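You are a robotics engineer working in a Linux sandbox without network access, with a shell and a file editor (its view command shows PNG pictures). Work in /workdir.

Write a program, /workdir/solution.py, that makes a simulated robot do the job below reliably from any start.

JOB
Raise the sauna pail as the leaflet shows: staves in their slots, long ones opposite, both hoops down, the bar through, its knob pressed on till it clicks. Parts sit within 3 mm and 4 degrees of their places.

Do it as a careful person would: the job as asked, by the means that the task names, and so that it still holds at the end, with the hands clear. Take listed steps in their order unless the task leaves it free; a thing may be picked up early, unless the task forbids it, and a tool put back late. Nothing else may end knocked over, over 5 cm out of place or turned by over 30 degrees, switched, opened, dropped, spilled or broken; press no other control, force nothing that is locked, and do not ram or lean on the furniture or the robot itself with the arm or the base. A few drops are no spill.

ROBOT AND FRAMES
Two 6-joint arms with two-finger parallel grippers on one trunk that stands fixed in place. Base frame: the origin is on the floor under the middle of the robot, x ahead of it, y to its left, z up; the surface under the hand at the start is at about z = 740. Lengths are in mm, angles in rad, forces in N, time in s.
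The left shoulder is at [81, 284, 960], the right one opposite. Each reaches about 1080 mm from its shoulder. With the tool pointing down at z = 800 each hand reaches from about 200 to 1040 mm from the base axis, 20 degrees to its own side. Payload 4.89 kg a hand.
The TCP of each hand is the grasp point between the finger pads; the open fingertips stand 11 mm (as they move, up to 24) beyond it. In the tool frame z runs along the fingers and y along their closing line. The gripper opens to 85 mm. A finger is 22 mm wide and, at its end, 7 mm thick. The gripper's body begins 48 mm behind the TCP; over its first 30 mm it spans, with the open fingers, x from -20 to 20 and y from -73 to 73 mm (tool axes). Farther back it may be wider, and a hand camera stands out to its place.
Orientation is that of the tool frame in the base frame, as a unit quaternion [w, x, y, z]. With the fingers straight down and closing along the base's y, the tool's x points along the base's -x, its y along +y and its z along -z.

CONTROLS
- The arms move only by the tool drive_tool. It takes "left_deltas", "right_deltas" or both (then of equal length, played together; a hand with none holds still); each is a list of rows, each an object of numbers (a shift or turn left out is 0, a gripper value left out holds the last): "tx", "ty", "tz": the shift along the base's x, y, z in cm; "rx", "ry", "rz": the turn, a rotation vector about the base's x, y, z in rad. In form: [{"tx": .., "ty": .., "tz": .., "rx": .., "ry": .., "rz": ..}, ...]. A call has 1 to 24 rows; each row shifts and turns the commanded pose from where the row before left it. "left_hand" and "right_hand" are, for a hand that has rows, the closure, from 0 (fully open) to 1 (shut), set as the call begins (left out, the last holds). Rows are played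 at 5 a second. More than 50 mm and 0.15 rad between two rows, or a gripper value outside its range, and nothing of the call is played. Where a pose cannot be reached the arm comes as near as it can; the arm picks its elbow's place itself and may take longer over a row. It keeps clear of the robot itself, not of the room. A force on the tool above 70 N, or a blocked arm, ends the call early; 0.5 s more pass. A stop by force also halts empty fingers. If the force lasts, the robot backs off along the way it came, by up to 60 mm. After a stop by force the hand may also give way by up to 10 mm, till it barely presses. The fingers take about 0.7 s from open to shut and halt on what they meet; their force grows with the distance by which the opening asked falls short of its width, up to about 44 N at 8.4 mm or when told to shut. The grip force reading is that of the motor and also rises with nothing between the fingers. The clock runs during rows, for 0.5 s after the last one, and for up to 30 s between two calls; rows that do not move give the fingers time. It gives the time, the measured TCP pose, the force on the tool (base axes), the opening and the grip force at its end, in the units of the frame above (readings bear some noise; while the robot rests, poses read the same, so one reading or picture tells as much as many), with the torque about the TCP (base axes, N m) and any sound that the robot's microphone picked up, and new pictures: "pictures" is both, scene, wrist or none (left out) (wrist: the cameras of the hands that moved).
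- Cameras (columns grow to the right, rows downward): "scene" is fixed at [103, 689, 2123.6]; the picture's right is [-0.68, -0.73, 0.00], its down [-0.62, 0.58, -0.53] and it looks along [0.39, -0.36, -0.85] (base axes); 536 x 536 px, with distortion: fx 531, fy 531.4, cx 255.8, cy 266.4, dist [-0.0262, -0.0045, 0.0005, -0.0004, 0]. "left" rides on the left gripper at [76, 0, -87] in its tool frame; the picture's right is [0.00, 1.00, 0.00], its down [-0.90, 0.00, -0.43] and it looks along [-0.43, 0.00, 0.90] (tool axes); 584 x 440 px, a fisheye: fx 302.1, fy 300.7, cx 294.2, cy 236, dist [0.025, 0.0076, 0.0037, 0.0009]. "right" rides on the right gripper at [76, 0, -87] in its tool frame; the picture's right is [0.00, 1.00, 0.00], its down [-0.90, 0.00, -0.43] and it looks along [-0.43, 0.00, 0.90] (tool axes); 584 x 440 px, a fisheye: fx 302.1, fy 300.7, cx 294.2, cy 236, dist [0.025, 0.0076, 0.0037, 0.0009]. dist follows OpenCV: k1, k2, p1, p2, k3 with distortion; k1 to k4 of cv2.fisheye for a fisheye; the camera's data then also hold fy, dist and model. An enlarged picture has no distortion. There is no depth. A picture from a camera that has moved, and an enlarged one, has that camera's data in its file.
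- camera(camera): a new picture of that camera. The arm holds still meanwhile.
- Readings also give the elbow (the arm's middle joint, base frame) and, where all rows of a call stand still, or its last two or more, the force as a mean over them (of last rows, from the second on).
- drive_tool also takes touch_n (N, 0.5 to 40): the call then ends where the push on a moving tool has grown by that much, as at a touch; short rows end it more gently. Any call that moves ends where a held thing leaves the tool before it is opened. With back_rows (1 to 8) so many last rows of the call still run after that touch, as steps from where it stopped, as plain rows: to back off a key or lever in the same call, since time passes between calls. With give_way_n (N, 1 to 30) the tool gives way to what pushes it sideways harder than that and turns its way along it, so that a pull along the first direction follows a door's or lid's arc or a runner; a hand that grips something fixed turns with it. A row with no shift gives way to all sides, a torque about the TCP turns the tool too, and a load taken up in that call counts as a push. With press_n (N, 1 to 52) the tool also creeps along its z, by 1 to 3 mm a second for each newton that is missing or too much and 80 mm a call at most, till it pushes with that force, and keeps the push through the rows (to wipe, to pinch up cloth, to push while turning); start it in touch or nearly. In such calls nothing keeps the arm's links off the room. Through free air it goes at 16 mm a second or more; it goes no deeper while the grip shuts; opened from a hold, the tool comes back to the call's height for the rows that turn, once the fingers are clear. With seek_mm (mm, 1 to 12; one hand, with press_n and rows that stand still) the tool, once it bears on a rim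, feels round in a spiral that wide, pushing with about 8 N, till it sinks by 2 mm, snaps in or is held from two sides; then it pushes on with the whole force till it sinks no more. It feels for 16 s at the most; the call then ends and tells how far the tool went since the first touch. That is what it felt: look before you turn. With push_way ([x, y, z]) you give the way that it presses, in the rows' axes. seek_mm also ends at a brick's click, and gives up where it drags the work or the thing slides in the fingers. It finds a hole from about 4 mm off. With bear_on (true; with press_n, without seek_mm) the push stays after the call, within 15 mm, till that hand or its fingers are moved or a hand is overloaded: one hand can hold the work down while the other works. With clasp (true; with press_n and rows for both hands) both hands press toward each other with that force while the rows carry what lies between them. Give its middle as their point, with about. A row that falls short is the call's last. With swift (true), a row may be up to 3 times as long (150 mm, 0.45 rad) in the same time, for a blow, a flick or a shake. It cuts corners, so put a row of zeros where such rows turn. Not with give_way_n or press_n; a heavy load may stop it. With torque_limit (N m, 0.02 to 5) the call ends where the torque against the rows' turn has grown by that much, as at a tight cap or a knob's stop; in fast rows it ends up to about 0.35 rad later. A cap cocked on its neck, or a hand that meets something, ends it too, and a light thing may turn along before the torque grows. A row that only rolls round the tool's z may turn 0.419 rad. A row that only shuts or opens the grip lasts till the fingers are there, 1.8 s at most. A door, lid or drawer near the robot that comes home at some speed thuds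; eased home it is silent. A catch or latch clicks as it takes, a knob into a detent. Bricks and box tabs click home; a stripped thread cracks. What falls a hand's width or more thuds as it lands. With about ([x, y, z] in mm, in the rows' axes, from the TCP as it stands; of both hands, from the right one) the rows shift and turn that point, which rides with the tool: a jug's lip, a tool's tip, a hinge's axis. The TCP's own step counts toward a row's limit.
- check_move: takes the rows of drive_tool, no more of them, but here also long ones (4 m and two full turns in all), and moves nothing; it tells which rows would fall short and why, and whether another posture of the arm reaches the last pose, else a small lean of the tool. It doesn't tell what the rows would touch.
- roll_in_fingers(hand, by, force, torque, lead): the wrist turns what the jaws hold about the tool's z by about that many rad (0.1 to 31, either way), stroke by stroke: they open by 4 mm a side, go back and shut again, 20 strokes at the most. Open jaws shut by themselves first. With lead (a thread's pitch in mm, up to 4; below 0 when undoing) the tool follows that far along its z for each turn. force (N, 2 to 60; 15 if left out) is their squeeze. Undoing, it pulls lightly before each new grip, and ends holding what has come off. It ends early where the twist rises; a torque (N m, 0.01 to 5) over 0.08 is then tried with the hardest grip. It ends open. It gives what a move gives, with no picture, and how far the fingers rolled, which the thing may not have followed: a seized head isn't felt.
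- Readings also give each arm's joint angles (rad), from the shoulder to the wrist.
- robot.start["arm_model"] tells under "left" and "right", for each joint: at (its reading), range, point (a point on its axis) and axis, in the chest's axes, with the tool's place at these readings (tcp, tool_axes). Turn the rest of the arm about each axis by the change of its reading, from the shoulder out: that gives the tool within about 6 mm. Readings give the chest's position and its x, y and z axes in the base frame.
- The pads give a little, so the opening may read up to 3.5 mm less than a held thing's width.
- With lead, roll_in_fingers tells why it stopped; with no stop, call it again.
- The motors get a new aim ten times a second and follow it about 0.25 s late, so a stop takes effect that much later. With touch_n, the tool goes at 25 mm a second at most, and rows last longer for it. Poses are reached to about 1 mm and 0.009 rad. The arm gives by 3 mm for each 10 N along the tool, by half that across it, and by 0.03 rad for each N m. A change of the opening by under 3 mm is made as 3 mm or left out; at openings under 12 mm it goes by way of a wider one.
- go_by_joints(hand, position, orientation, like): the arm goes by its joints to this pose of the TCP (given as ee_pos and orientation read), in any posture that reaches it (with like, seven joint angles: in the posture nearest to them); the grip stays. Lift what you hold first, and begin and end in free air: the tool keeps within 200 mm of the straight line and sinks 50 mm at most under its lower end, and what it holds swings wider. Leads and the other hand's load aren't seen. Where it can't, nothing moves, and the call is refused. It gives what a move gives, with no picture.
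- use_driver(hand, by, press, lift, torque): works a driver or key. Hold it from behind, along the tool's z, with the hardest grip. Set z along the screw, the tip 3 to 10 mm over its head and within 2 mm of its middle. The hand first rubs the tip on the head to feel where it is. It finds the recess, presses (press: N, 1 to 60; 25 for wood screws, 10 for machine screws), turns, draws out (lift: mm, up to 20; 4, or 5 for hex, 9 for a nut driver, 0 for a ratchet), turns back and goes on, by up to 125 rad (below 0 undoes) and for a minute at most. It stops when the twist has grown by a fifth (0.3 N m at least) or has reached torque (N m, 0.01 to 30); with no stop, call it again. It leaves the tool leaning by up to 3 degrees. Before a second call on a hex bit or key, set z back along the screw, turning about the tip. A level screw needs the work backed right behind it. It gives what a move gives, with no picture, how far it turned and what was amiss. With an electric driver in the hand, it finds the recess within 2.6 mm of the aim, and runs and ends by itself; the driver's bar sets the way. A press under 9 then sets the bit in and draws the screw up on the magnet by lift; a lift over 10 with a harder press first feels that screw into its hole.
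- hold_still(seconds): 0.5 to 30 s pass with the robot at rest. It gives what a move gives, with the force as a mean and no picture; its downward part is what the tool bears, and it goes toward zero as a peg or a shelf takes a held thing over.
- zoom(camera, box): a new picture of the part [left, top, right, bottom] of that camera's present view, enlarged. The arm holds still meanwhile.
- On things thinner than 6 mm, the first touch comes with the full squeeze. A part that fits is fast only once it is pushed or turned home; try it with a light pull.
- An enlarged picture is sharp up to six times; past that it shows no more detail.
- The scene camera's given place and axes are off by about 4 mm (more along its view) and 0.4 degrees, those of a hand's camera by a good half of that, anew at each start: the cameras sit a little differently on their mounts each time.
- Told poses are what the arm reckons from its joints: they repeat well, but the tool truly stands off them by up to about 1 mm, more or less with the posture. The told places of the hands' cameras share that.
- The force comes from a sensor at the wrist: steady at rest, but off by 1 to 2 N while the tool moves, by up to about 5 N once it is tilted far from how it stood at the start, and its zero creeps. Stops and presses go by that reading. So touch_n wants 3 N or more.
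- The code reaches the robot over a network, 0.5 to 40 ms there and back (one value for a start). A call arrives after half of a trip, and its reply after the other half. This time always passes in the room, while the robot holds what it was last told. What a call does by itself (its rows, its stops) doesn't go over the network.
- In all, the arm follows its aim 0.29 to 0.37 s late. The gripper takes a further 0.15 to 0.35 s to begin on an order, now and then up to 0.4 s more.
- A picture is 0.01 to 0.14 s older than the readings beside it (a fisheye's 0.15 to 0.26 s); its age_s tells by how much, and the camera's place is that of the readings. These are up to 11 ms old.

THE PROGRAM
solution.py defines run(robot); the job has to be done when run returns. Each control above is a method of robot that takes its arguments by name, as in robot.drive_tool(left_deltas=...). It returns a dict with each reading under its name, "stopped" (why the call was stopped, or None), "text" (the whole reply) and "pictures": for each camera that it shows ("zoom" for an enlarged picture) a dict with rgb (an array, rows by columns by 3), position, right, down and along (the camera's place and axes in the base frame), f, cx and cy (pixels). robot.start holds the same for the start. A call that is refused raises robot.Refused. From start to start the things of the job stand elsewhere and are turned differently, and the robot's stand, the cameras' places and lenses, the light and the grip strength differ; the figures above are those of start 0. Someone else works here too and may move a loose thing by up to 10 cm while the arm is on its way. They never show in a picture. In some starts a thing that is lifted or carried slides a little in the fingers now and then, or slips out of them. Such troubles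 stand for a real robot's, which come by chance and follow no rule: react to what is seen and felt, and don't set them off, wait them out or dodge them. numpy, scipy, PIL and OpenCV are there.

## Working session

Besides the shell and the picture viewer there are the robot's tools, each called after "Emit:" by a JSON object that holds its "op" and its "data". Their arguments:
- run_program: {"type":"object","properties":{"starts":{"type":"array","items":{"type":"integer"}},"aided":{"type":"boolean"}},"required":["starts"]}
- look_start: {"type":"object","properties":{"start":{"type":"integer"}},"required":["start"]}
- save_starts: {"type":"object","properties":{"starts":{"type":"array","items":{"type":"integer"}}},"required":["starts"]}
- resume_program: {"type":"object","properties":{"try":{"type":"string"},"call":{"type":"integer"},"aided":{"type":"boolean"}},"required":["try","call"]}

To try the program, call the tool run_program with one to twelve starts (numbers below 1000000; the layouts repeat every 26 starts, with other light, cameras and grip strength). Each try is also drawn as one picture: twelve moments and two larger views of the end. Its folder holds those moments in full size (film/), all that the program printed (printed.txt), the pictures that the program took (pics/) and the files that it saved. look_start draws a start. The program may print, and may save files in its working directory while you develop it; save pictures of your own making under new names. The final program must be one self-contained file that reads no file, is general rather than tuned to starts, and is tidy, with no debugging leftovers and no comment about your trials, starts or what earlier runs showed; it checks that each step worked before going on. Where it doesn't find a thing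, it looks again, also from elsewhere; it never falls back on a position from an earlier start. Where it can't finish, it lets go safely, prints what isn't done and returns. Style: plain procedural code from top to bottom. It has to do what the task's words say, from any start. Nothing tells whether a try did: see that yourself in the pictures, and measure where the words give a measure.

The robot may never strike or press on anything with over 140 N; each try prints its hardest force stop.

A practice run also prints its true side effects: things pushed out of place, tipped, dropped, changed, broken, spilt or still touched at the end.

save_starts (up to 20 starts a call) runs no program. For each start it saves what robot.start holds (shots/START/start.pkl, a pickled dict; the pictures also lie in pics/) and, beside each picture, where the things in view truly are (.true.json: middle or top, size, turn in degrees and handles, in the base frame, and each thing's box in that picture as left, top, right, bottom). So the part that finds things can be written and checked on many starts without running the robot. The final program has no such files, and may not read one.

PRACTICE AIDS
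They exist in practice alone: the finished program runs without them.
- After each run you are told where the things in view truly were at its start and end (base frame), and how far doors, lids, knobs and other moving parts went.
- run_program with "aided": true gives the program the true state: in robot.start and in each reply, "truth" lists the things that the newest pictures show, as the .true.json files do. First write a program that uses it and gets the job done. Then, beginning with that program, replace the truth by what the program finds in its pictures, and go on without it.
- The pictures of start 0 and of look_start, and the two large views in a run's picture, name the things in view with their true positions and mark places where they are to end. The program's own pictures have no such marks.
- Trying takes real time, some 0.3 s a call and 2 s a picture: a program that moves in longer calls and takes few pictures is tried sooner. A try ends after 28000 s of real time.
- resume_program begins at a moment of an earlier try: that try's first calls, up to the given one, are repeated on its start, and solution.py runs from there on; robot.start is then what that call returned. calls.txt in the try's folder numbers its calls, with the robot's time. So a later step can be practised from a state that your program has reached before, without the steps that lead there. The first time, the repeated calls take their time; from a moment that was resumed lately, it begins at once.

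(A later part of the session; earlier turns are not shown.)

```bash
cd /workdir && cat dev/p7_plan.py
```

```text
# ---------------------------------------------------------------- what stands in the way
BENCH = box(np.eye(4), (0, -1500, TABLE - 100), (2000, 1500, TABLE))


def stave_boxes(stave):
    T, top = stave["pose"], TOP[stave["kind"]]
    return [box(T, (-7, -17, 0), (6.5, 17, STEP)), box(T, (-7, -16.5, STEP), (4, 16.5, top)),
            box(T, (-4, -10, -TENON), (4, 10, 0))]


def thing_boxes(name, T):
    if name in HOOP_SIZES:
        inner, outer, height = HOOP_SIZES[name]
        return [box(T @ turned(k * np.pi / 10 * EZ), (inner - 1, -15, 0), (outer, 15, height)) for k in range(20)]
    if name == "bar":
        return [box(T, (-6, -6, 0), (6, 6, BAR_LENGTH)), box(T, (-12, -12, -HEAD_LENGTH), (12, 12, 0))]
    return [box(T, (-13, -13, 0), (13, 13, KNOB_LENGTH))]


def in_slots():
    """The staves that stand in the base."""
    return [{"kind": kind, "pose": world["base"] @ slot_frame(slot)} for slot, kind in world["placed"].items()]


def scene_boxes(*left_out):
    """Boxes round everything on the bench but the staves, or the things by name, that are left out."""
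    staves = [stave for stave in world["staves"] if not any(stave is other for other in left_out)] + in_slots()
    things = [part for name, T in world["things"].items() if name not in left_out for part in thing_boxes(name, T)]
    things += [part for stave in staves for part in stave_boxes(stave)]
    return world["fixed"] + world["easel"] + world["bumps"] + things


def obstacles():
    """What a travelling arm keeps clear of: a layer over the bench and whatever stands out of it."""
    layer = box(np.eye(4), (0, -1500, TABLE), (2000, 1500, TABLE + world["layer"]))
    tall = [(T, half) for T, half in scene_boxes() if box_top(T, half) > TABLE + world["layer"]]
    return [layer] + tall


def lies_on(upper, lower):
    """Whether one stave keeps another from being lifted."""
    points = apply(lower["pose"], np.stack(grid([0], [-15, 0, 15], np.arange(-8, TOP[lower["kind"]], 6)), -1))
    starts, ups = apply(invert(upper["pose"]), points + 6 * EZ), np.tile(upper["pose"][2, :3], (len(points), 1))
    return upper is not lower and blocked(STAVES[upper["kind"]], starts, ups, -1.5).any()


# ---------------------------------------------------------------- choosing grasps
def tool_on(points, along, closing, width, depth):
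    """Tool poses whose fingertips, shut to this width, reach depth beyond the points."""
    return pose_of(points + unit(along) * np.reshape(depth - fingertip(width), (-1, 1)), axes_from(along, closing))


def approach(T):
    """Poses on the way down to a grasp, from the highest on."""
    return [shift(z=55) @ T @ shift(z=-35), shift(z=25) @ T @ shift(z=-35), T @ shift(z=-35), T @ shift(z=-15), T]


def best_grasp(T, cost, opening, width, hands, boxes, own=(), least=1.0):
    """The cheapest of the tool poses T that a hand reaches with its fingers clear: cost, hand, index.

    The fingers are open to opening on their way, and shut to width; own are boxes round the thing itself.
    For each hand that may do it, hands holds an extra cost.
    """
    tips, shut = hand_balls(opening)[:60], hand_balls(width)[:60]
    tips, shut = tips[tips[:, 2] > fingertip(opening) - 9], shut[shut[:, 2] > fingertip(width) - 4]
    costs = np.array([np.where(reaches(hand, T, approach(T)[0]), cost + 0.25 * strain(hand, T) + extra, np.inf)
                      for hand, extra in hands.items()])
    k = np.flatnonzero(np.isfinite(costs.min(0)))
    k = k[box_gaps(carried_balls(T[k], shut), [BENCH] + boxes, 1.0).min(1) > 0.7]
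    gap = box_gaps(carried_balls(T[k], tips), boxes, 5.0).min(1)
    k, gap = k[gap > least], gap[gap > least]
    costs = costs[:, k] + 0.12 * (5 - gap) ** 2
    order = np.argsort(costs, axis=None)[:1500]
    for first in range(0, len(order), 30):
        rows, columns = np.unravel_index(order[first:first + 30], costs.shape)
        clear = np.isfinite(costs[rows, columns])
        for step in reversed(approach(T[k[columns]])):
            clear[clear] = hand_gap(step[clear], opening, [BENCH] + boxes + list(own)) > least
        for row, column in zip(rows[clear], columns[clear]):
            hand = list(hands)[row]
            balls = np.concatenate([link_balls(forward(hand, inverse(hand, T[k[column]]))[1])[0],
                                    carried_balls(T[k[column]], hand_balls(opening)[-8:])])
            if box_gaps(balls, [BENCH] + boxes).min() > 6:
                return costs[row, column], hand, k[column]
    return np.inf, None, None


def plan_pick(stave, hands, boxes):
    """The best way to pick a stave up: its cost, hand, tool pose, opening and the width to be felt."""
    S, top, best = stave["pose"], TOP[stave["kind"]], {"cost": np.inf}
    upright = abs(S[2, 2]) > 0.8
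    for axis, width in ((1, 35.0), (0, 12.0)):
        if abs(S[2, axis]) > 0.75:
            continue
        if upright:
            places, depths = np.array([top - 12, top - 36] if S[2, 2] > 0 else [8, 32]), [12, 5, 0, -4]
        else:
            places, depths = np.arange(8, top - 6, 10), [9, 6.1, 5, 3.5, 1.5, -1, -3.5] if axis else [12, 6, 0, -6]
        place, pitch, roll, side, depth = grid(
            places, np.radians([0, -12, 12, -25, 25, -38, 38, -50, 50]),
            np.radians([0, -6, 6, -12, 12] + ([-25, 25] if abs(S[2, axis]) > 0.2 else [])), [1, -1], depths)
        closing = S[:3, axis]
        down = unit(closing * closing[2] - EZ)
        lean = rotation(roll[:, None] * np.cross(closing, down))
        along = lean @ rotation(pitch[:, None] * closing) @ down
        T = tool_on(apply(S, place[:, None] * EZ), along, lean @ closing * side[:, None], width, depth)
        bite = depth + (7 if axis else 17) + 8 * np.abs(np.sin(pitch)) - 17 * np.abs(np.sin(roll)) * axis
        cost = ((pitch / 0.6) ** 2 + (roll / 0.17) ** 2 + 1 - along[:, 2] ** 2
                + np.where(bite < 5, np.inf, np.clip(13.5 - bite, 0, None) ** 2 / 16))
        if upright:
            cost += axis + 2 * (place != places[0]) + (12 - depth) / 4
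        else:
            cost += ((place - 0.42 * top) / 30) ** 2 + 2 * (place > top - 48)
        for spare in (20, 11):
            if best["cost"] > cost.min() + 1.5 + (spare < 15):
                total, hand, k = best_grasp(T, cost + (spare < 15), width + spare, width, hands,
                                            boxes, stave_boxes(stave))
                if total < best["cost"]:
                    best = {"cost": total, "hand": hand, "tool": T[k], "opening": width + spare, "width": width}
                    best["info"] = (place[k], np.degrees([pitch[k], roll[k]]).round(), depth[k])  #DEV
    return best


def drag_ways(stave, boxes):
    """Shifts along the bench that take a lying stave into more room, the most promising first."""
    S, top = stave["pose"], TOP[stave["kind"]]
    angle, far = grid(np.arange(24) * np.pi / 12, [30, 45, 65, 90])
    ways = far[:, None] * heading(angle)
    body = np.vstack([np.stack(grid([0], [-11, 0, 11], np.linspace(6, top - 6, 14), [6]), -1), [0, 0, -8, 6]])
    body = carried_balls(S, body)
    gaps = box_gaps(carried_balls(pose_of(np.linspace(0, 1, 9)[:, None, None] * ways), body), boxes, 1.0).min(2)
    middle, across = apply(S, 0.42 * top * EZ), unit(np.cross(EZ, S[:3, 2]))
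    fingers = [np.append(middle + side * across + along * S[:3, 2] + 5 * EZ, 8)
               for side in (-26, 26) for along in (-10, 10)]
    room = box_gaps(carried_balls(pose_of(ways), np.array(fingers)), boxes, 3.0).min(1)
    inside = np.array([from_edge(end) > 70 for end in middle + ways])
    from_base = (middle - world["base"][:3, 3])[:2]
    nearer = length(from_base + ways[:, :2]) < min(190, length(from_base))
    cost = far / 30 - room + 4 * nearer + np.clip((middle + ways)[:, 0] - 950, 0, None) / 15
    cost += 3 * np.clip(np.minimum(gaps[0], 0) - gaps.min(0), 0, None) + jitter(len(far))
    return [(cost[k], ways[k]) for k in np.argsort(cost) if inside[k]]


def plan_drag(stave, boxes):
    """The best way to draw a stave along with the shut fingertips: its cost, hand, tool pose and shift."""
    S, top = stave["pose"], TOP[stave["kind"]]
    angles = np.arange(8) * np.pi / 4
    place, tilt, lean, roll = grid(top * np.array([0.45, 0.3, 0.6, 0.15, 0.8]), [0, 0.3, 0.6], angles, angles)
    along = rotation(tilt[:, None] * heading(lean)) @ -EZ
    spots = apply(S, place[:, None] * EZ) + (7 * abs(S[2, 0]) + 17 * abs(S[2, 1]) + 10 * np.sin(tilt))[:, None] * EZ
    T = tool_on(spots, along, heading(roll), 0, 0)
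    cost = np.where((tilt > 0) | (lean == 0), ((place - 0.45 * top) / 25) ** 2 + (tilt / 0.3) ** 2, np.inf)
    for way_cost, way in drag_ways(stave, boxes)[:8] if abs(S[2, 2]) < 0.8 else []:
        clear = np.all([hand_gap(pose_of(t * way) @ T, 0, boxes, 2.0) > 1 for t in (0.5, 1)], 0)
        ends = [pose_of(way) @ T, approach(pose_of(way) @ T)[0]]
        hands = {hand: np.where(reaches(hand, T, *ends, spare=0.5), 0, np.inf) for hand in HANDS}
        total, hand, k = best_grasp(T, np.where(clear, cost, np.inf), 0, 0, hands, boxes)
        if hand:
            return {"cost": total + way_cost, "hand": hand, "tool": T[k], "way": way}
    return {"cost": np.inf}


def top_grasps(kind):
    """Tool poses, in the stave's frame, that take it by the faces at its top, with their costs."""
    tilt, aside, side = grid(np.radians([0, -4, 4, -8, 8, -16, 16, -26, 26, -38, 38]), [0, -5, 5], [1, -1])
    points = np.stack([0 * aside - 1.5, aside, 0 * aside + TOP[kind] - 16], -1)
    along = rotation(tilt[:, None] * EX) @ -EZ
    return tool_on(points, along, side[:, None] * EX, 11, 13 - 8 * np.abs(tilt)), (tilt / 0.3) ** 2 + np.abs(aside) / 8


def passing_grasps():
    """Tool poses, in the stave's frame, that leave its top to the other hand, with their costs and widths."""
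    tilt, side = grid(np.radians([0, -25, 25, -50, 50]), [1, -1])
    foot = tool_on(10 * EZ, rotation(tilt[:, None] * EX) @ EZ, side[:, None] * EX, 14, 11)
    place, way, lean, hand_side = grid([44, 30], [1, -1], np.radians([0, -20, 20]), [1, -1])
    along = way[:, None] * (rotation(lean[:, None] * EY) @ EX)
    middle = tool_on(place[:, None] * EZ, along, hand_side[:, None] * EY, 35, 11)
    costs = np.concatenate([tilt ** 2, 0.3 + lean ** 2 + (44 - place) / 40])
    return np.concatenate([foot, middle]), costs, np.array([14.0] * len(foot) + [35.0] * len(middle))


def way_in(hand, slot):
    """A stave's poses on its way into the slot: high up, low outside the ring, over the slot and home."""
    home, out = world["bases"][hand] @ slot_frame(slot), 15 if np.cos(slot * PITCH) > 0.3 else 40
    ways = [(out, 0, TOP["short"] + TENON + 8), (15, 0, TENON + 6), (0, 0, TENON + 5), (0, 0, 0)]
    return [home @ shift(*way) for way in ways]


def can_stand(hand, slot, grasps, spare=0.0):
    """Which of the tool poses, given in the stave's frame, let the hand stand a stave in the slot."""
    high, low, over, home = (T @ grasps for T in way_in(hand, slot))
    boxes, good = scene_boxes(), reaches(hand, home, over, low, high, spare=spare)
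    for T, up, width in ((home, 0, 22), (home, 20, 22), (home, 50, 22), (low, 0, 11), (low, 30, 11)):
        good[good] = hand_gap(shift(z=up) @ T[good], width, boxes) > 3 * spare - 1
    good[good] = links_gap(hand, home[good], boxes) > 6 + 6 * spare
    return good


def standing_grasps(slot, kind):
    """For each hand, which top grasps let it stand a stave in the slot, with as much to spare as there can be."""
    for spare in (1.0, 0.5, 0.0):
        good = {hand: can_stand(hand, slot, top_grasps(kind)[0], spare) for hand in HANDS}
        if any(some.any() for some in good.values()):
            break
    return good


def hands_apart(grip, width, grasps, openings):
    """Which grasps, in the stave's frame, leave room beside a hand that holds the stave with this grip."""
    holding = carried_balls(invert(grip), np.concatenate([hand_balls(width), hand_balls(width + 20)]))
    gaps = [min(ball_gap(carried_balls(T @ shift(z=-back), hand_balls(opening)), holding) for back in (0, 20))
            for T, opening in zip(grasps, openings)]
    return np.array(gaps) > 3


def next_grasps(giver, slot):
    """Grasps for the other hand, best first: one for the slot if there is any, else one to pass the stave back from.

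    With no slot they are grasps by the sides, from which the stave can be laid down.
    """
    held, taker = arms[giver]["held"], OTHER[giver]
    grasps, costs = top_grasps(held["kind"])
    widths = np.full(len(grasps), 11.0)
    good = np.zeros(len(grasps), bool) if slot is None else standing_grasps(slot, held["kind"])[taker]
    good[good] = hands_apart(held["grip"], held["width"], grasps[good], widths[good] + 20)
    if good.any():
        costs = costs + 0.25 * strain(taker, way_in(taker, slot)[3] @ grasps)
    else:
        grasps, costs, widths = passing_grasps()
        good = hands_apart(held["grip"], held["width"], grasps, widths + 20) & ((widths > 30) | (slot is not None))
    return [(grasps[k], widths[k]) for k in np.argsort(costs + 0.3 * jitter(len(costs))) if good[k]]


def jitter(count):
    """Costs that make a choice come out differently after each trouble."""
    return min(world["troubles"], 3) * np.random.default_rng(world["troubles"]).random(count)


def meeting_pose(giver, grasp):
    """The giver's tool pose for handing its load over, where the taker's pose in the load's frame is grasp."""
    taker, base = OTHER[giver], world["base"][:3, 3]
    to_taker = arms[giver]["held"]["grip"] @ grasp
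    R = ATTITUDES[(ATTITUDES[:, 2, 2] < 0.15) & (ATTITUDES[:, 2] @ to_taker[:3, 2] < 0.15)]
    places = base + np.stack(grid([-70, 10], [-230, 230], [150, 210]), -1)
    T = pose_of(places[:, None], R).reshape(-1, 4, 4)
    poses = {giver: [T, T @ shift(z=-70)], taker: [T @ to_taker @ shift(z=-60), T @ to_taker]}
    good = reaches(giver, *poses[giver]) & reaches(taker, *poses[taker])
    q = {hand: [inverse(hand, pose[good]) for pose in poses[hand]] for hand in HANDS}
    T = T[good]
    cost = (T[:, 2, 3] - base[2]) / 100 - (T[:, 0, 3] - base[0]) / 120
    for hand in HANDS:
        cost += 0.4 * joint_cost(q[hand][0], posture(hand)) + 0.6 * strain(hand, poses[hand][0][good])
    boxes = obstacles()
    for k in np.argsort(cost + jitter(len(cost)))[:60]:
        met = {giver: q[giver][0][k], taker: q[taker][1][k]}
        links = {hand: link_balls(forward(hand, met[hand])[1]) for hand in HANDS}
        if (all(room_gap(hand, np.array([a[k] for a in q[hand]]), boxes).min() > 20 for hand in HANDS)
                and all(ball_gap(links[OTHER[hand]], arm_balls(hand, met[hand]))[0] > 45 for hand in HANDS)):
            return T[k]
    return None


def watching_pose(hand, target, facing, other_poses):
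    """A tool pose from which the camera sees target at close range, about along facing or against it."""
    other_q, ways = inverse(OTHER[hand], np.array(other_poses)), heading(np.arange(18) * np.pi / 9)
    own_side = unit((arms[hand]["root"] - target) * [1, 1, 0] + 300 * SIDE[hand] * EY)
    for way in ways[np.argsort(jitter(len(ways)) / 2 - np.abs(ways @ facing) - ways @ own_side)[:8]]:
        T = look_pose(hand, target, target + 230 * way + 120 * EZ, other_q=other_q)
        if T is not None:
            return T
    return None


def parking_poses(hand):
    """Tool poses that lay a held stave, bar or knob down in a free place away from the base, the best first."""
    held, base = arms[hand]["held"], world["base"][:3, 3]
    kind, grip, middle = held["kind"], held["grip"], middle_of(held["kind"])
    up, height, levels = -unit(grip[2, :3] * [1, 1, 0]), KNOB_RADIUS, [0]
    if kind in STAVES:
        axis = int(np.abs(grip[1, :2]).argmin())
        up, height, levels = np.sign(up[axis]) * np.eye(3)[axis], (7, 17)[axis], [0, RACK_HEIGHT]
    elif kind == "knob" and abs(grip[2, 2]) > 0.92:
        up, height = -np.sign(grip[2, 2]) * EZ, KNOB_LENGTH / 2
    x, y, turn, level = grid(np.arange(-160, 260, 20), SIDE[hand] * np.arange(-300, 620, 20),
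                             np.arange(12) * np.pi / 6, levels)
    R = rotation(turn[:, None] * EZ) @ axes_from(up, np.roll(up, 1)).T
    S = pose_of(np.stack([base[0] + x, base[1] + y, TABLE + level + height], -1) - R @ middle, R)
    T = S @ invert(grip)
    good = (np.hypot(x, y) > 215) & reaches(hand, T, shift(30, 0, 0) @ T, shift(z=70) @ T)
    S, T, level, centres = S[good], T[good], level[good], apply(S[good], middle)
    cost = length((T - arms[hand]["pose"])[:, :3, 3]) / 300 + 0.3 * joint_cost(inverse(hand, T), posture(hand))
    if kind in STAVES:
        others = np.array([stave_centre(stave) for stave in world["staves"]] + [base])
        cost += np.clip(130 - length(centres[:, None] - others).min(1), 0, None) / 60
    else:
        cost += S[:, 1, 2] + length(centres - base - [-60, 280 * SIDE[FITTERS[kind][0]], 0]) / 100
    hoops = [box(P, (-90, -90, 0), (90, 90, 30)) for name, P in world["things"].items() if name in HOOP_SIZES]
    boxes = scene_boxes() + hoops
    above_racks = [(P, half) for P, half in boxes if box_top(P, half) > TABLE + RACK_HEIGHT + 0.9]
    half = PARTS[kind]["corners"][:, 2].max() - middle[2]
    feet = np.stack(grid([0], [0], middle[2] + (half - 10) * np.array([-1, 0, 1]), [0]), -1)
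    room = np.stack(grid([0], [0], middle[2] + (half - 14) * np.linspace(-1, 1, 9), [25]), -1)
    room[2:7, 3] = 38
    for k in np.array_split(np.argsort(cost), len(cost) // 1500 + 1):
        under = carried_balls(S[k], feet)
        under[..., 2] = TABLE + RACK_HEIGHT - 2
        k = k[(level[k] == 0) | (box_gaps(under, world["racks"]).max(1) < -1)]
        gaps = [box_gaps(carried_balls(S[k], room), some, 1.0).min(1) for some in (boxes, above_racks)]
        k = [i for i in k[np.where(level[k] == 0, *gaps) > 0] if min(map(from_edge, apply(S[i], feet[:, :3]))) > 60]
        for i in k[:40]:
            if (hand_gap(shift(z=np.array([2, 30])) @ T[i], held["width"] + 16, boxes).min() > 1
                    and links_gap(hand, T[i], boxes)[0] > 15):
                yield T[i]
```

```bash
cd /workdir && cat tmp/tl4.py && cat dev/p8_stave.py
```

```text
exec(open('/workdir/dev/env.py').read())
d='/workdir/runs/026_start76'; load_state(d,749); world.update(troubles=0,searches=0)
V=load_views(d,[205,206,207]); S=find_staves(V,np.array([803,-1.5,755]),125.); st=S[0]; world['staves']=[st]; pickle.dump(st,open('/workdir/tmp/lean.pkl','wb'))
print(st['pose'], world['base'][:3,3], lies_on(st,st))
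S=st['pose']; boxes=scene_boxes(st)
for place in (97,73,50):
  for pitch in (0,25,38,50,65):
    row=[]
    for depth in (12,5,0,-4):
        closing=S[:3,1]; down=unit(closing*closing[2]-EZ)
        g=[]
        for sg in (1,-1):
          for side in (1,-1):
            T=tool_on(apply(S,place*EZ),rotation(np.radians(sg*pitch)*closing)@down,side*closing,35,depth)
            g.append((min(hand_gap(T,w,boxes)[0] for w in (46,35)),reaches('left',T)[0],reaches('right',T)[0]))
        row.append([round(float(x[0]),1) for x in g if x[1] or x[2]])
    print(place,pitch,row)
# ---------------------------------------------------------------- looking
class Trouble(Exception):
    """A step didn't go as planned."""


def move(robot, goals, widths=None, still=1):
    arrived = all(T is not None for T in goals.values()) and travel(robot, goals, widths, still)
    for hand in goals:
        if arms[hand]["held"]:
            require_hold(hand)
    if not arrived:
        raise Trouble("the arms found no way")


def calibrate(robot, hand):
    """Learns from views of the slots how the hand's camera sits, and where the base is for this arm."""
    centre, side, views = world["base"][:3, 3], SIDE[hand], []
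    q = inverse(hand, pose_of(centre + [-60, 60 * side, 150], axes_from(-EZ, EY)))[0]
    for roll, eye in ((-2.3, (0, 0, 260)), (-0.8, (-170, 0, 230)), (-0.8, (0, 0, 260)), (0.8, (0, 0, 260)),
                      (0.8, (-30, 170 * side, 230)), (2.3, (0, 0, 260))):
        T = look_pose(hand, centre, centre + eye, start=np.append(q[:5], roll))
        if T is not None and travel(robot, {hand: T}, still=2):
            views.append(take_view(robot, hand, around(centre, 102)))
    for _ in range(2):
        world["bases"][hand] = fit_mount(hand, views) if views else None
    if world["bases"][hand] is None:
        raise Trouble("the base's slots weren't seen clearly")


def survey(robot, rows=2):
    """Views of the whole bench, which is split into patches: a list of their centres, radii and views."""
    patches, steps = [], np.arange(rows) - (rows - 1) / 2
    ways, radius = heading(0.7 * world["surveys"] + np.pi * np.array([1, 1 / 3, -1 / 3])), 430 / rows
    world["surveys"] += 1
    for k, y in enumerate(640 / rows * steps):
        for x in 50 + 560 / rows * steps[::(-1) ** k]:
            centres = {hand: world["base"][:3, 3] + [x, 320 * SIDE[hand] + y, -10] for hand in HANDS}
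            views = {hand: [] for hand in HANDS}
            for eye in (280 * ways + 800 * EZ) / rows:
                goals = {hand: look_pose(hand, centre, centre + eye) for hand, centre in centres.items()}
                goals = {hand: T for hand, T in goals.items() if T is not None}
                if travel(robot, goals, {hand: OPEN for hand in HANDS}, still=2):
                    for hand in goals:
                        views[hand].append(take_view(robot, hand, around(centres[hand], radius)))
            patches += [(centres[hand], radius, views[hand]) for hand in HANDS if len(views[hand]) > 1]
    if not patches:
        raise Trouble("no place to look at the bench from")
    return patches


def take_stock(robot, rows=2):
    """Surveys the bench and enters all that stands or lies on it."""
    patches = survey(robot, rows)
    views = [view for _, _, some in patches for view in some]
    if not world["fixed"]:
        find_fixed(views)
    find_easel(views)
    found = [stave for centre, radius, some in patches for stave in find_staves(
        some, centre, radius, [view for other, _, more in patches if other is not centre for view in more])
        ] if len(world["placed"]) < SLOTS else []
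    world["staves"], world["fresh"] = [], []
    for stave in sorted(found, key=lambda stave: -stave["grade"]):
        if not any(clash(other, stave) for other in world["staves"]):
            world["staves"].append(stave)
    trace("survey", len(world["staves"]), "views", views[0]["n"], [(s["kind"][0], *stave_centre(s).round().tolist(), round(float(s["grade"]), 2)) for s in world["staves"]])  #DEV
    for name in MODELS:
        if name not in world["fitted"]:
            guesses = level_guesses(name, views, world["base"][:3, 3] + 60 * EX, np.array([360, 680]))
            grade, T = find_thing(name, views, guesses)
            if grade > 0.5:
                world["things"][name] = T


def look_at(robot, hand, centre, radius, height=260.0):
    """Three views, from different sides, of what lies within the radius round centre."""
    back, views = unit((arms[hand]["root"] - centre) * [1, 1, 0]), []
    for angle in (1.9, 0.0, -1.9):
        eye = centre + 0.38 * height * rotation(angle * EZ) @ back + height * EZ
        T = look_pose(hand, centre, eye)
        if T is not None and travel(robot, {hand: T}, {hand: OPEN}, still=2):
            views.append(take_view(robot, hand, around(centre, radius)))
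    if len(views) < 2:
        raise Trouble("no place to look from")
    if holder() is None and easel_moved(views):
        trace("easel moved", views[0]["n"])  #DEV
        find_easel([view for _, _, some in survey(robot) for view in some])
    return views


def look_for_staves(robot, hand, centre, radius=125.0):
    """Brings the list of loose staves up to date round centre, and marks those just seen well."""
    centre = np.append(centre[:2], TABLE + 15)
    views = look_at(robot, hand, centre, radius, max(260, 1.9 * radius))

    def shown(stave):
        return np.mean([in_picture(view, project(view, stave_core(stave))).mean() for view in views])

    seen = [stave for stave in find_staves(views, centre, radius) if shown(stave) > 0.8]
    kept = [stave for stave in world["staves"] if shown(stave) < 0.9 and not any(clash(other, stave) for other in seen)]
    world["staves"] = seen + kept
    world["fresh"] = [stave for stave in seen
                      if stave["grade"] > 0.7 or length((stave_centre(stave) - centre)[:2]) < 45]
    trace("look", hand, centre[:2], "views", views[0]["n"], "left", len(world["staves"]), [(s["kind"][0], *stave_centre(s).round().tolist(), round(float(s["grade"]), 2)) for s in seen])  #DEV


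def pail_view(robot, hand, points):
    """A view of points at the pail; they and the view's camera are in the pail's frame."""
    view = take_view(robot, hand, apply(world["bases"][hand], points))
    view["told"] = invert(world["bases"][hand]) @ view["told"]
    return view


def view_pail(robot, points, eyes):
    """Views of points at the pail from eyes, given as hand and place from the points' middle."""
    target, views = (points.min(0) + points.max(0)) / 2, []
    for hand, eye in eyes:
        base, other = world["bases"][hand], OTHER[hand]
        other_q = posture(other)[None] if arms[other]["engaged"] else None
        T = look_pose(hand, apply(base, target), apply(base, target + eye), other_q=other_q)
        if T is not None and travel(robot, {hand: T}, {hand: OPEN}, still=2):
            views.append(pail_view(robot, hand, points))
    if len(views) < 2:
        raise Trouble("no place to look at the pail from")
    return views


def spot_turn(views):
    """Grade and pose, in the pail's frame as it was, of the base with the staves that stand in it."""
    model = joined([(STANDING[world["placed"][slot]] if slot in world["placed"] else SLOT, slot_frame(slot))
                    for slot in range(SLOTS)])
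    model["pivot"], spread = np.zeros(3), (0.2, 0.2, 0.2, 0.001, 0.001, 0.03)
    fits = [fit_model(model, turned(0.04 * k * EZ), views, (2.5, 1.5, 1.0), 0, spread) for k in range(-5, 6)]
    T, grade = max(fits, key=lambda fit: fit[1])
    trace("base views", views[0]["n"], round(grade, 2), T[:3, 3], "deg", round(np.degrees(T[1, 0]), 2), np.array([g for _, g in fits]))  #DEV
    return grade, T


def look_at_base(robot):
    """Brings the base's pose up to date, for it can turn between its cleats. Gives the views."""
    free = [hand for hand in HANDS if not arms[hand]["held"]]
    move(robot, {hand: rest_pose(hand) for hand in HANDS})
    places = (-150, 60), (30, 150), (0, -20), (-150, -110)
    eyes = [(hand, (x, y * SIDE[hand], 270)) for (x, y), hand in zip(places, itertools.cycle(free))]
    views = view_pail(robot, np.vstack([around(z * EZ, 104) for z in (0, TOP["short"])]), eyes)
    grade, T = spot_turn(views)
    world["base in doubt"] = False
    if grade > 0.35 and abs(T[1, 0]) > 0.008:
        turn = turned(np.arctan2(T[1, 0], T[0, 0]) * EZ)
        world.update(base=world["base"] @ turn, bases={hand: base @ turn for hand, base in world["bases"].items()})
        for view in views:
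            view["told"] = invert(turn) @ view["told"]
    return views


# ---------------------------------------------------------------- holding
def hold(hand, kind, grip, width, lead=0.03):
    """Notes that the hand holds a thing whose pose in the tool frame is grip.

    By lead the pictures so far favour this way round of the thing over the others.
    """
    arms[hand]["held"] = {"kind": kind, "grip": grip, "width": width, "lead": lead}
    arms[hand]["load"] = carried_balls(grip, load_balls(kind))


def load_balls(kind):
    if kind in HOOP_SIZES:
        return np.hstack([circle(93)[::4] + 10 * EZ, np.full((24, 1), 16)])
    if kind in STAVES:
        return np.stack(grid([0], [-9, 9], np.append(np.arange(-2, TOP[kind] - 8, 12), TOP[kind] - 8), [11]), -1)
    return np.stack(grid([0], [0], np.arange(-9, BAR_LENGTH, 12) if kind == "bar" else [10], [12]), -1)


def holder():
    """The hand that has a load, if any."""
    return next((hand for hand in HANDS if arms[hand]["held"]), None)


def holds(hand):
    held = arms[hand]["held"]
    return held is not None and -4.5 < arms[hand]["width"] - held["width"] < 3.5


def has_stave_by_end(hand):
    return holds(hand) and arms[hand]["held"]["kind"] in STAVES and abs(arms[hand]["held"]["grip"][2, 2]) > 0.8


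def require_hold(hand):
    if not holds(hand):
        raise Trouble("the part slipped out of the %s hand" % hand)


def forget_load(hand):
    arms[hand].update(held=None, load=np.zeros((0, 4)), engaged=False)


def between_pads(kind, grip, width):
    """The grip of a part once the pads have squared and centred it."""
    if kind in HOOP_SIZES:
        wall = apply(grip, unit(invert(grip)[:3, 3] * [1, 1, 0]) * np.mean(HOOP_SIZES[kind][:2]))
        return shift(y=-wall[1]) @ grip
    if kind not in STAVES:
        return shift(y=-grip[1, 3]) @ grip
    across = grip[:3, int(width > 25)]
    across = across * np.sign(across[1])
    grip = turned(np.cross(across, EY) * np.arccos(min(1.0, across[1])) / (length(np.cross(across, EY)) + 1e-9)) @ grip
    return shift(y=-apply(grip, np.array([-1.5 * (width < 12.5), 0, 0]))[1]) @ grip


def held_pose(hand):
    return arms[hand]["pose"] @ arms[hand]["held"]["grip"]


def fit_held(held, tool, T, views, slipped=False):
    """Pose and grade of a held part as the views show it near T, or else where it may have slipped to from there."""
    kind, by_faces = held["kind"], held["kind"] in STAVES and held["width"] < 12.5
    sign, spread = 0, (6, 6, 6, 0.03, 0.03, 0.001)
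    if kind in STAVES:
        sign, spread = 0.5, (6, 6, 6, 0.1, 0.1, 0.001 if by_faces else 0.15)
    starts = [tool @ between_pads(kind, invert(tool) @ T, held["width"]) if by_faces else T]
    if slipped:
        slips = [turned(angle * tool[:3, 1], tool[:3, 3]) @ starts[0] @ shift(z=way)
                 for angle, way in zip(*grid([0, -0.12, 0.12, -0.26, 0.26, -0.42, 0.42], [0, -9, 9, -20, 20]))]
        rough = [fit_model(PARTS[kind], slip, views, (7, 4, 2.5), sign, spread) for slip in slips]
        starts = [start for start, _ in sorted(rough, key=lambda fit: -fit[1])[:2]]
    fits = [fit_model(PARTS[kind], start, views, (5 - slipped, 3, 1.8, 1.0), sign, spread) for start in starts]
    found, grade = max(fits, key=lambda fit: fit[1])
    return found, grade - 0.06 * slipped


def locate_held(robot, holder, judge):
    """Looks with both cameras how a part sits in the hand. Gives its pose as the judge's arm reckons."""
    held = arms[holder]["held"]
    kind, T, tool = held["kind"], held_pose(holder), arms[holder]["pose"]
    views = [take_view(robot, hand, surroundings(kind, T, 18)) for hand in (judge, OTHER[judge])]
    views[1]["told"] = pose_of((world["bases"][judge] - world["bases"][OTHER[judge]])[:3, 3]) @ views[1]["told"]
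    middle = pose_of(middle_of(kind))
    flips = FLIPS if kind in STAVES else FLIPS[::2] if kind == "knob" else FLIPS[:1]
    starts = [T @ middle @ np.diag(signs + (1,)) @ invert(middle) for signs in flips]
    fits = [fit_held(held, tool, start, views) for start in starts]
    if max(grade for _, grade in fits) < 0.6:
        fits = [max(fit, fit_held(held, tool, start, views, True), key=lambda fit: fit[1])
                for fit, start in zip(fits, starts)]
    scores = np.array([grade + held["lead"] * (k == 0) for k, (_, grade) in enumerate(fits)])
    found, grade = fits[scores.argmax()]
    d = invert(T) @ found; trace("held", holder, judge, "views", views[0]["n"], kind, round(grade, 2), d[:3, 3], np.degrees(turn_between(np.eye(4), d)), "w", arms[holder]["width"], scores)  #DEV
    if grade < 0.36:
        raise Trouble("the part in the hand wasn't seen clearly")
    hold(holder, kind, invert(tool) @ found, held["width"], scores.max() - np.sort(np.append(scores, 0))[-2])
    return found


# ---------------------------------------------------------------- picking up and putting down
def reach_down(robot, hand, T, force=5.0, still=0):
    """Moves gently to T and stops at a touch. Gives the way that was left."""
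    reply = go(robot, hand, T, step=5.0, touch_n=force, still=still)
    left = length((T - arms[hand]["pose"])[:3, 3]) if reply["stopped"] else 0.0
    if reply["stopped"]: trace("   touched", hand, "left", round(left, 1), arms[hand]["force"])  #DEV
    return left


def feel_down(robot, hand, T, most, still=0):
    """Takes the empty fingers to T. Where they stop more than most short of it, the place is noted as taken."""
    left = reach_down(robot, hand, T, still=still)
    if left > most:
        half, tip = arms[hand]["width"] / 2, fingertip(arms[hand]["width"])
        world["bumps"] += [box(arms[hand]["pose"], (-10, y - 3, tip), (10, y + 3, tip + left))
                           for y in (-half - 4, half + 4)]
        raise Trouble("the fingers met something on their way down")
    return left


def trim(robot, hand, T, point, trimmed=np.eye(4), way=EZ):
    """Shifts the aim from trimmed @ T till a point of the tool is read in line, along way, with its place at T."""
    for _ in range(3):
        miss = apply(T, point) - apply(arms[hand]["pose"], point)
< truncated lines 293-391 >
... not options:
        trace("   other grasp needed")  #DEV
        return
    goal = options[0]
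    go(robot, taker, goal @ shift(z=-55), goal @ shift(z=-38))
    if reach_down(robot, taker, goal, 6.0) > 3 or not holds(giver):
        go(robot, taker, goal @ shift(z=-60))
        raise Trouble("the second hand didn't get round the stave")
    set_width(robot, taker, 0)
    kind = arms[giver]["held"]["kind"]
    hold(taker, kind, between_pads(kind, invert(arms[taker]["pose"]) @ S, width), width, arms[giver]["held"]["lead"])
    trace("   taken", arms[taker]["width"], arms[taker]["force"], arms[giver]["force"])  #DEV
    loser = giver if holds(taker) else taker
    opening = (arms[giver]["held"]["width"] if loser == giver else width) + 20
    forget_load(loser)
    set_width(robot, loser, opening)
    go(robot, loser, arms[loser]["aim"] @ shift(z=-70))
    if loser == taker:
        raise Trouble("the second hand didn't get hold of the stave")


def ready_for(hand, slot):
    held = arms[hand]["held"]
    grasp = invert(held["grip"])
    return held["width"] < 12.5 and grasp[2, 3] > STEP + 15 and can_stand(hand, slot, grasp[None])[0]


def push_home(robot, hand, home):
    """Presses the held stave on where it has jammed in the slot, twisting it a little. Gives how high it still is."""
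    for twist, force in ((0, 12.0), (0.02, 12.0), (-0.04, 12.0), (0.02, 18.0), (None, None)):
        height = (invert(home) @ held_pose(hand))[2, 3]
        if twist is None or not 1.5 < height < TENON - 1.2 or not holds(hand):
            return height
        trace("      push", twist, force, round(height, 1), arms[hand]["force"] @ home[:3, :3])  #DEV
        go(robot, hand, turned(twist * EZ, home[:3, 3]) @ arms[hand]["aim"])
        reach_down(robot, hand, shift(z=-height - 1.5 - 0.2 * force) @ arms[hand]["aim"], force)


def find_slot(robot, hand, slot):
    """Lowers the held stave at a few places round the slot's middle till it is home. Tells whether it is."""
    _, _, over, home = way_in(hand, slot)
    grasp = invert(arms[hand]["held"]["grip"])
    ring = heading(np.pi / 2 * np.array([1, 3, 2, 0]) + np.pi / 4 * world["troubles"])
    for aside in shift(*np.vstack([np.zeros(3), 2 * ring]).T):
        reach_down(robot, hand, over @ aside @ grasp, 6.0)
        trimmed = trim(robot, hand, over @ aside @ grasp, apply(invert(grasp), -TENON * EZ))
        reach_down(robot, hand, trimmed @ home @ aside @ shift(z=-4) @ grasp, 7.0)
        height = push_home(robot, hand, home)
        trace("   seat", slot, tuple(aside[:2, 3].round(1).tolist()), "lag", trimmed[:3, 3], "at", (invert(home) @ held_pose(hand))[:3, 3], "force", arms[hand]["force"] @ home[:3, :3], arms[hand]["width"])  #DEV
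        require_hold(hand)
        if height < 2.5:
            return True
        if height < TENON - 1.2:
            start = arms[hand]["aim"]
            wriggle = [turned(0.025 * (-1) ** k * EZ, home[:3, 3]) @ shift(z=2.0 * k) @ start for k in range(1, 7)]
            go(robot, hand, *wriggle, over @ grasp, step=5.0)
            break
        go(robot, hand, trimmed @ over @ aside @ grasp, step=5.0)
    return False


def stand_stave(robot, hand, slot):
    """Stands the held stave in the slot, unless a look at it shows that another way there is needed."""
    kind, other, planned = arms[hand]["held"]["kind"], OTHER[hand], invert(arms[hand]["held"]["grip"])
    high, low, _, home = way_in(hand, slot)
    poses = [S @ planned for S in (high, low, home)]
    watching = watching_pose(other, apply(high, stave_middle(kind) - 10 * EZ), high[:3, 0], poses)
    move(robot, {hand: poses[0], other: watching}, {other: OPEN}, still=2)
    locate_held(robot, hand, hand)
    grasp = invert(arms[hand]["held"]["grip"])
    if not ready_for(hand, slot):
        raise Trouble("the stave sits otherwise in the hand than it has to")
    if length(turn_between(grasp, planned)) > 0.2:
        trace("   other way needed")  #DEV
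        return
    go(robot, hand, high @ grasp)
    if reach_down(robot, hand, low @ grasp, 6.0) or not find_slot(robot, hand, slot):
        out = shift(z=(arms[hand]["aim"] - low @ grasp)[2, 3].clip(0)) @ low @ grasp
        go(robot, hand, out, high @ grasp, step=12.0)
        world["base in doubt"] = True
        world["doubts"].append(home[:3, 3])
        raise Trouble("a stave didn't go into its slot")
    go(robot, hand, shift(z=1.0) @ arms[hand]["aim"])
    forget_load(hand)
    set_width(robot, hand, 22)
    world["placed"][slot] = kind
    go(robot, hand, shift(z=35) @ arms[hand]["aim"], step=12.0)
    go(robot, hand, shift(z=60) @ arms[hand]["aim"], still=1)
    check_stave(robot, slot)


def spot_stave(slot, views):
    """How clearly views in the pail's frame show the slot's stave, and how far its top is from its place."""
    kind, home = world["placed"][slot], slot_frame(slot)
    covers = [(STAVES[other], slot_frame(k)) for k, other in world["placed"].items() if k != slot]
    spread = (1, 1, 2, 0.02, 0.02, 0.02)
    fits = [fit_model(STANDING[kind], home @ shift(z=z), views, (3, 1.8, 1.0), 0.5, spread, covers) for z in (0, 6, 12)]
    T, grade = max(fits, key=lambda fit: fit[1] - 0.005 * fit[0][2, 3])
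    off = apply(invert(home) @ T, TOP[kind] * EZ) - TOP[kind] * EZ
    trace("   stands", slot, "views", views[0]["n"], round(float(grade), 2), off)  #DEV
    return grade, off


def check_stave(robot, slot):
    """Looks whether the stave stands in its slot, and takes it out again where it stands badly."""
    kind = world["placed"][slot]
    grade, off = spot_stave(slot, [pail_view(robot, hand, surroundings(kind, slot_frame(slot), 12)) for hand in HANDS])
    if grade < 0.5 or length(off) > 2.8 or abs(off[1]) > 1.8:
        grade, off = spot_stave(slot, look_at_base(robot))
        if grade < 0.3 or length(off) > 4.5:
            del world["placed"][slot]
            if grade < 0.3:
                world["doubts"].append((world["base"] @ slot_frame(slot))[:3, 3])
            else:
                S = world["base"] @ slot_frame(slot) @ shift(*off)
                plan = plan_pick({"kind": kind, "pose": S}, {hand: 0 for hand in HANDS}, scene_boxes())
                pick_up(robot, kind, S, plan)
            raise Trouble("a stave doesn't stand well in its slot")


def hinders(stave, slot):
    """Whether a loose stave lies on the base, or so near the slot that it can't be taken once that is filled."""
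    core, place = stave_core(stave)[:, :2], (world["base"] @ slot_frame(slot))[:2, 3]
    if world["troubles"] > 5:
        return length(core - place).min() < 25
    return (length(core - world["base"][:2, 3]).min() < BASE_RADIUS + 2 or length(core - place).min() < 45
            or length(core.mean(0) - place) < 100)


def stave_gap(stave, others):
    """Least distance between the core of a stave and those of the others."""
    return min([length(stave_core(stave)[:, None] - stave_core(other)).min() for other in others], default=np.inf)


def count_near(stave, places):
    return sum(length(stave_centre(stave) - place) < 22 for place in places)


def wanted_staves(slot, kind):
    """Those in the slot's way, else those of its kind, else those that may hide one or be mistaken."""
    staves = world["staves"]
    suspects = [stave for stave in staves if world["searches"] and not count_near(stave, world["parked"])
                and (stave["grade"] < 0.72 or stave_gap(stave, [other for other in staves if other is not stave]) < 20)]
    in_the_way = [stave for stave in staves if hinders(stave, slot)]
    return in_the_way or [stave for stave in staves if stave["kind"] == kind] or suspects


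def choose_stave(slot, kind):
    """The stave to pick or drag next, for this slot or to get it out of the way, with the plan for it."""
    staves, wanted = world["staves"], wanted_staves(slot, kind)
    hands = {OTHER[hand]: 4.0 * (not good.any()) for hand, good in standing_grasps(slot, kind).items()}

    def own_cost(stave):
        return (min(length(stave_centre(stave) - world["base"][:3, 3]), 280) / 40 + 25 * max(0, 0.68 - stave["grade"])
                - 2.5 * any(stave is other for other in world["fresh"]) + 5 * count_near(stave, world["failed"]))

    options = [(np.inf, None, None)]
    for stave in staves:
        apart = stave_gap(stave, wanted)
        matters = apart == 0 or apart < 35 and not count_near(stave, world["parked"])
        if matters and not any(lies_on(other, stave) for other in staves):
            plan = plan_pick(stave, hands, scene_boxes(stave))
            extra = (8 + apart / 5) * (apart > 0) + 3 * count_near(stave, world["failed"])
            options.append((plan["cost"] + own_cost(stave) + extra, stave, plan))
    for stave in wanted:
        if min(option[0] for option in options) > own_cost(stave) + 14:
            plan = plan_drag(stave, scene_boxes(stave))
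            extra = 14 + 6 * count_near(stave, world["dragged"])
            options.append((max(0, plan["cost"]) + own_cost(stave) + extra, stave, plan))
    return min(options, key=lambda option: option[0])[1:]


def fetch_stave(robot, slot, kind):
    """Picks up a stave for the slot, or one that is in the way. One that can't be taken is drawn into more room."""
    for _ in range(8):
        stave, plan = choose_stave(slot, kind)
        if stave is None:
            world["searches"] += 1
            take_stock(robot, 2 if world["searches"] % 2 else 3)
            if choose_stave(slot, kind)[0] is None:
                break
        elif not any(stave is other for other in world["fresh"]):
            look_for_staves(robot, plan["hand"], stave_centre(stave), 125 + 20 * (stave["kind"] == "long"))
        else:
            covers = [(STAVES[other["kind"]], other["pose"]) for other in world["staves"]
                      if other is not stave and stave_gap(stave, [other]) < 120]
            world["fresh"], world["doubts"] = [], [stave_centre(stave)]
            world["dragged" if "way" in plan else "failed"].append(stave_centre(stave))
            if "way" in plan:
                drag(robot, plan)
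            else:
                pick_up(robot, stave["kind"], stave["pose"], plan, covers)
                world["staves"], world["doubts"] = [other for other in world["staves"] if other is not stave], []
                world["failed"].pop()
            return
    raise Trouble("no %s stave was found that can be taken" % kind)


def recover(robot):
    """After trouble: opens hands that hold nothing sure, raises them and notes where a load may have fallen."""
    for hand in HANDS:
        drive(robot, {hand: []}, still=1)
        held = arms[hand]["held"]
        if held and not holds(hand):
            world["doubts"].append(arms[hand]["pose"][:3, 3])
            forget_load(hand)
            set_width(robot, hand, max(arms[hand]["width"], held["width"]) + 12)
        if room_gap(hand, posture(hand), obstacles())[0] < 10 and not arms[hand]["engaged"]:
            back_off(robot, hand, 0 if arms[hand]["held"] else 25, 60)
    if world["troubles"] > 1:
        travel(robot, {hand: rest_pose(hand) for hand in HANDS if not arms[hand]["engaged"]})


def fill_slot(robot, slot, kind):
    """One move towards having a stave stand in the slot."""
    hand = holder()
    if hand:
        require_hold(hand)
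    if world["base in doubt"]:
        look_at_base(robot)
    elif hand is None and world["troubles"] >= 3 * world["stocks"] + 3:
        world["stocks"] += 1
        take_stock(robot)
    elif world["doubts"]:
        place = world["doubts"].pop()
        look_for_staves(robot, OTHER[hand] if hand else "left" if place[1] > 0 else "right", place, 200.0)
    elif hand is None:
        fetch_stave(robot, slot, kind)
    elif arms[hand]["held"]["kind"] != kind or any(hinders(stave, slot) for stave in world["staves"]):
        if has_stave_by_end(hand):
            hand_over(robot, hand, None)
        else:
            park(robot, hand, next(parking_poses(hand), None))
    elif ready_for(hand, slot):
        stand_stave(robot, hand, slot)
    else:
        hand_over(robot, hand, slot)


def next_slot():
    """The slot to fill next, in the leaflet's order, and its kind of stave."""
    def rank(slot):
        return slot % 8 == 0, sum(hinders(stave, slot) for stave in world["staves"])

    for kind, fronts in SLOT_ORDER:
        slots = [next((slot for slot in front if slot not in world["placed"]), None) for front in fronts]
        slots = [slot for slot in slots if slot is not None]
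        if slots:
            return min(slots, key=rank), kind


def raise_staves(robot):
    while len(world["placed"]) < SLOTS:
        slot, kind = next_slot()
        trace("=== slot", slot, kind, "calls", world["calls"])  #DEV
        snapshot()  #DEV
        world.update(troubles=0, searches=0, stocks=0, bumps=[], fresh=[])
        for _ in range(80):
            try:
                fill_slot(robot, slot, kind)
            except Trouble as trouble:
                trace("TROUBLE", trouble)  #DEV
                world["troubles"] += 1
                if world["troubles"] > 11:
                    raise
                recover(robot)
            if slot in world["placed"]:
                break
        else:
            raise Trouble("a stave couldn't be stood in its slot")
    world.update(staves=[], bumps=[], doubts=[])


def get_ready(robot):
    """Finds the base, learns how the cameras sit and surveys the bench."""
    world.update({"mount": {}, "bases": {}, "layer": 130.0, "surveys": 0, "troubles": 0, "heard": "",
                  "fixed": [], "bumps": [], "staves": [], "failed": [], "dragged": [], "doubts": [], "parked": [],
                  "placed": {}, "things": {}, "fitted": [], "base in doubt": False,
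                  "at pail": None, "pressed at": 0.0, "from above": False, "presses": 0})
    for hand in HANDS:
        arms[hand] = {"lens": make_view(robot.start["pictures"][hand], hand),
                      "root": np.array(robot.start["arm_model"][hand]["point"][0]) + robot.start["chest position"]}
        forget_load(hand)
    read(robot.start)
    for hand in HANDS:
        arms[hand]["aim"] = arms[hand]["pose"]
    world["base"] = max((spot_base(arms[hand]["lens"]) for hand in HANDS), key=lambda found: found[0])[1]
    world["sheet"] = pose_of(world["base"][:3, 3] + [180, 0, -BASE_HEIGHT])
    world["easel"] = [box(world["sheet"], (0, -330, 0), (270, 330, 264))]
    for hand in HANDS:
        calibrate(robot, hand)
    world["base"] = pose_of(sum(world["bases"].values())[:3, 3] / 2, world["bases"]["left"][:3, :3])
    take_stock(robot)
    if "bar" in world["things"]:
        T = world["things"]["bar"]
        rest = pose_of(apply(T, 91 * EZ) * [1, 1, 0] + TABLE * EZ, axes_from(EZ, T[:3, 2]))
        forks = [box(rest, (-17, y - 9, 0), (17, y + 9, 24)) for y in (-58, 58)]
        world["fixed"] += [box(rest, (-17, -68, 0), (17, 68, 9))] + forks
        world["staves"] = [stave for stave in world["staves"] if has_room(stave)]
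    world["layer"] = 45.0
```

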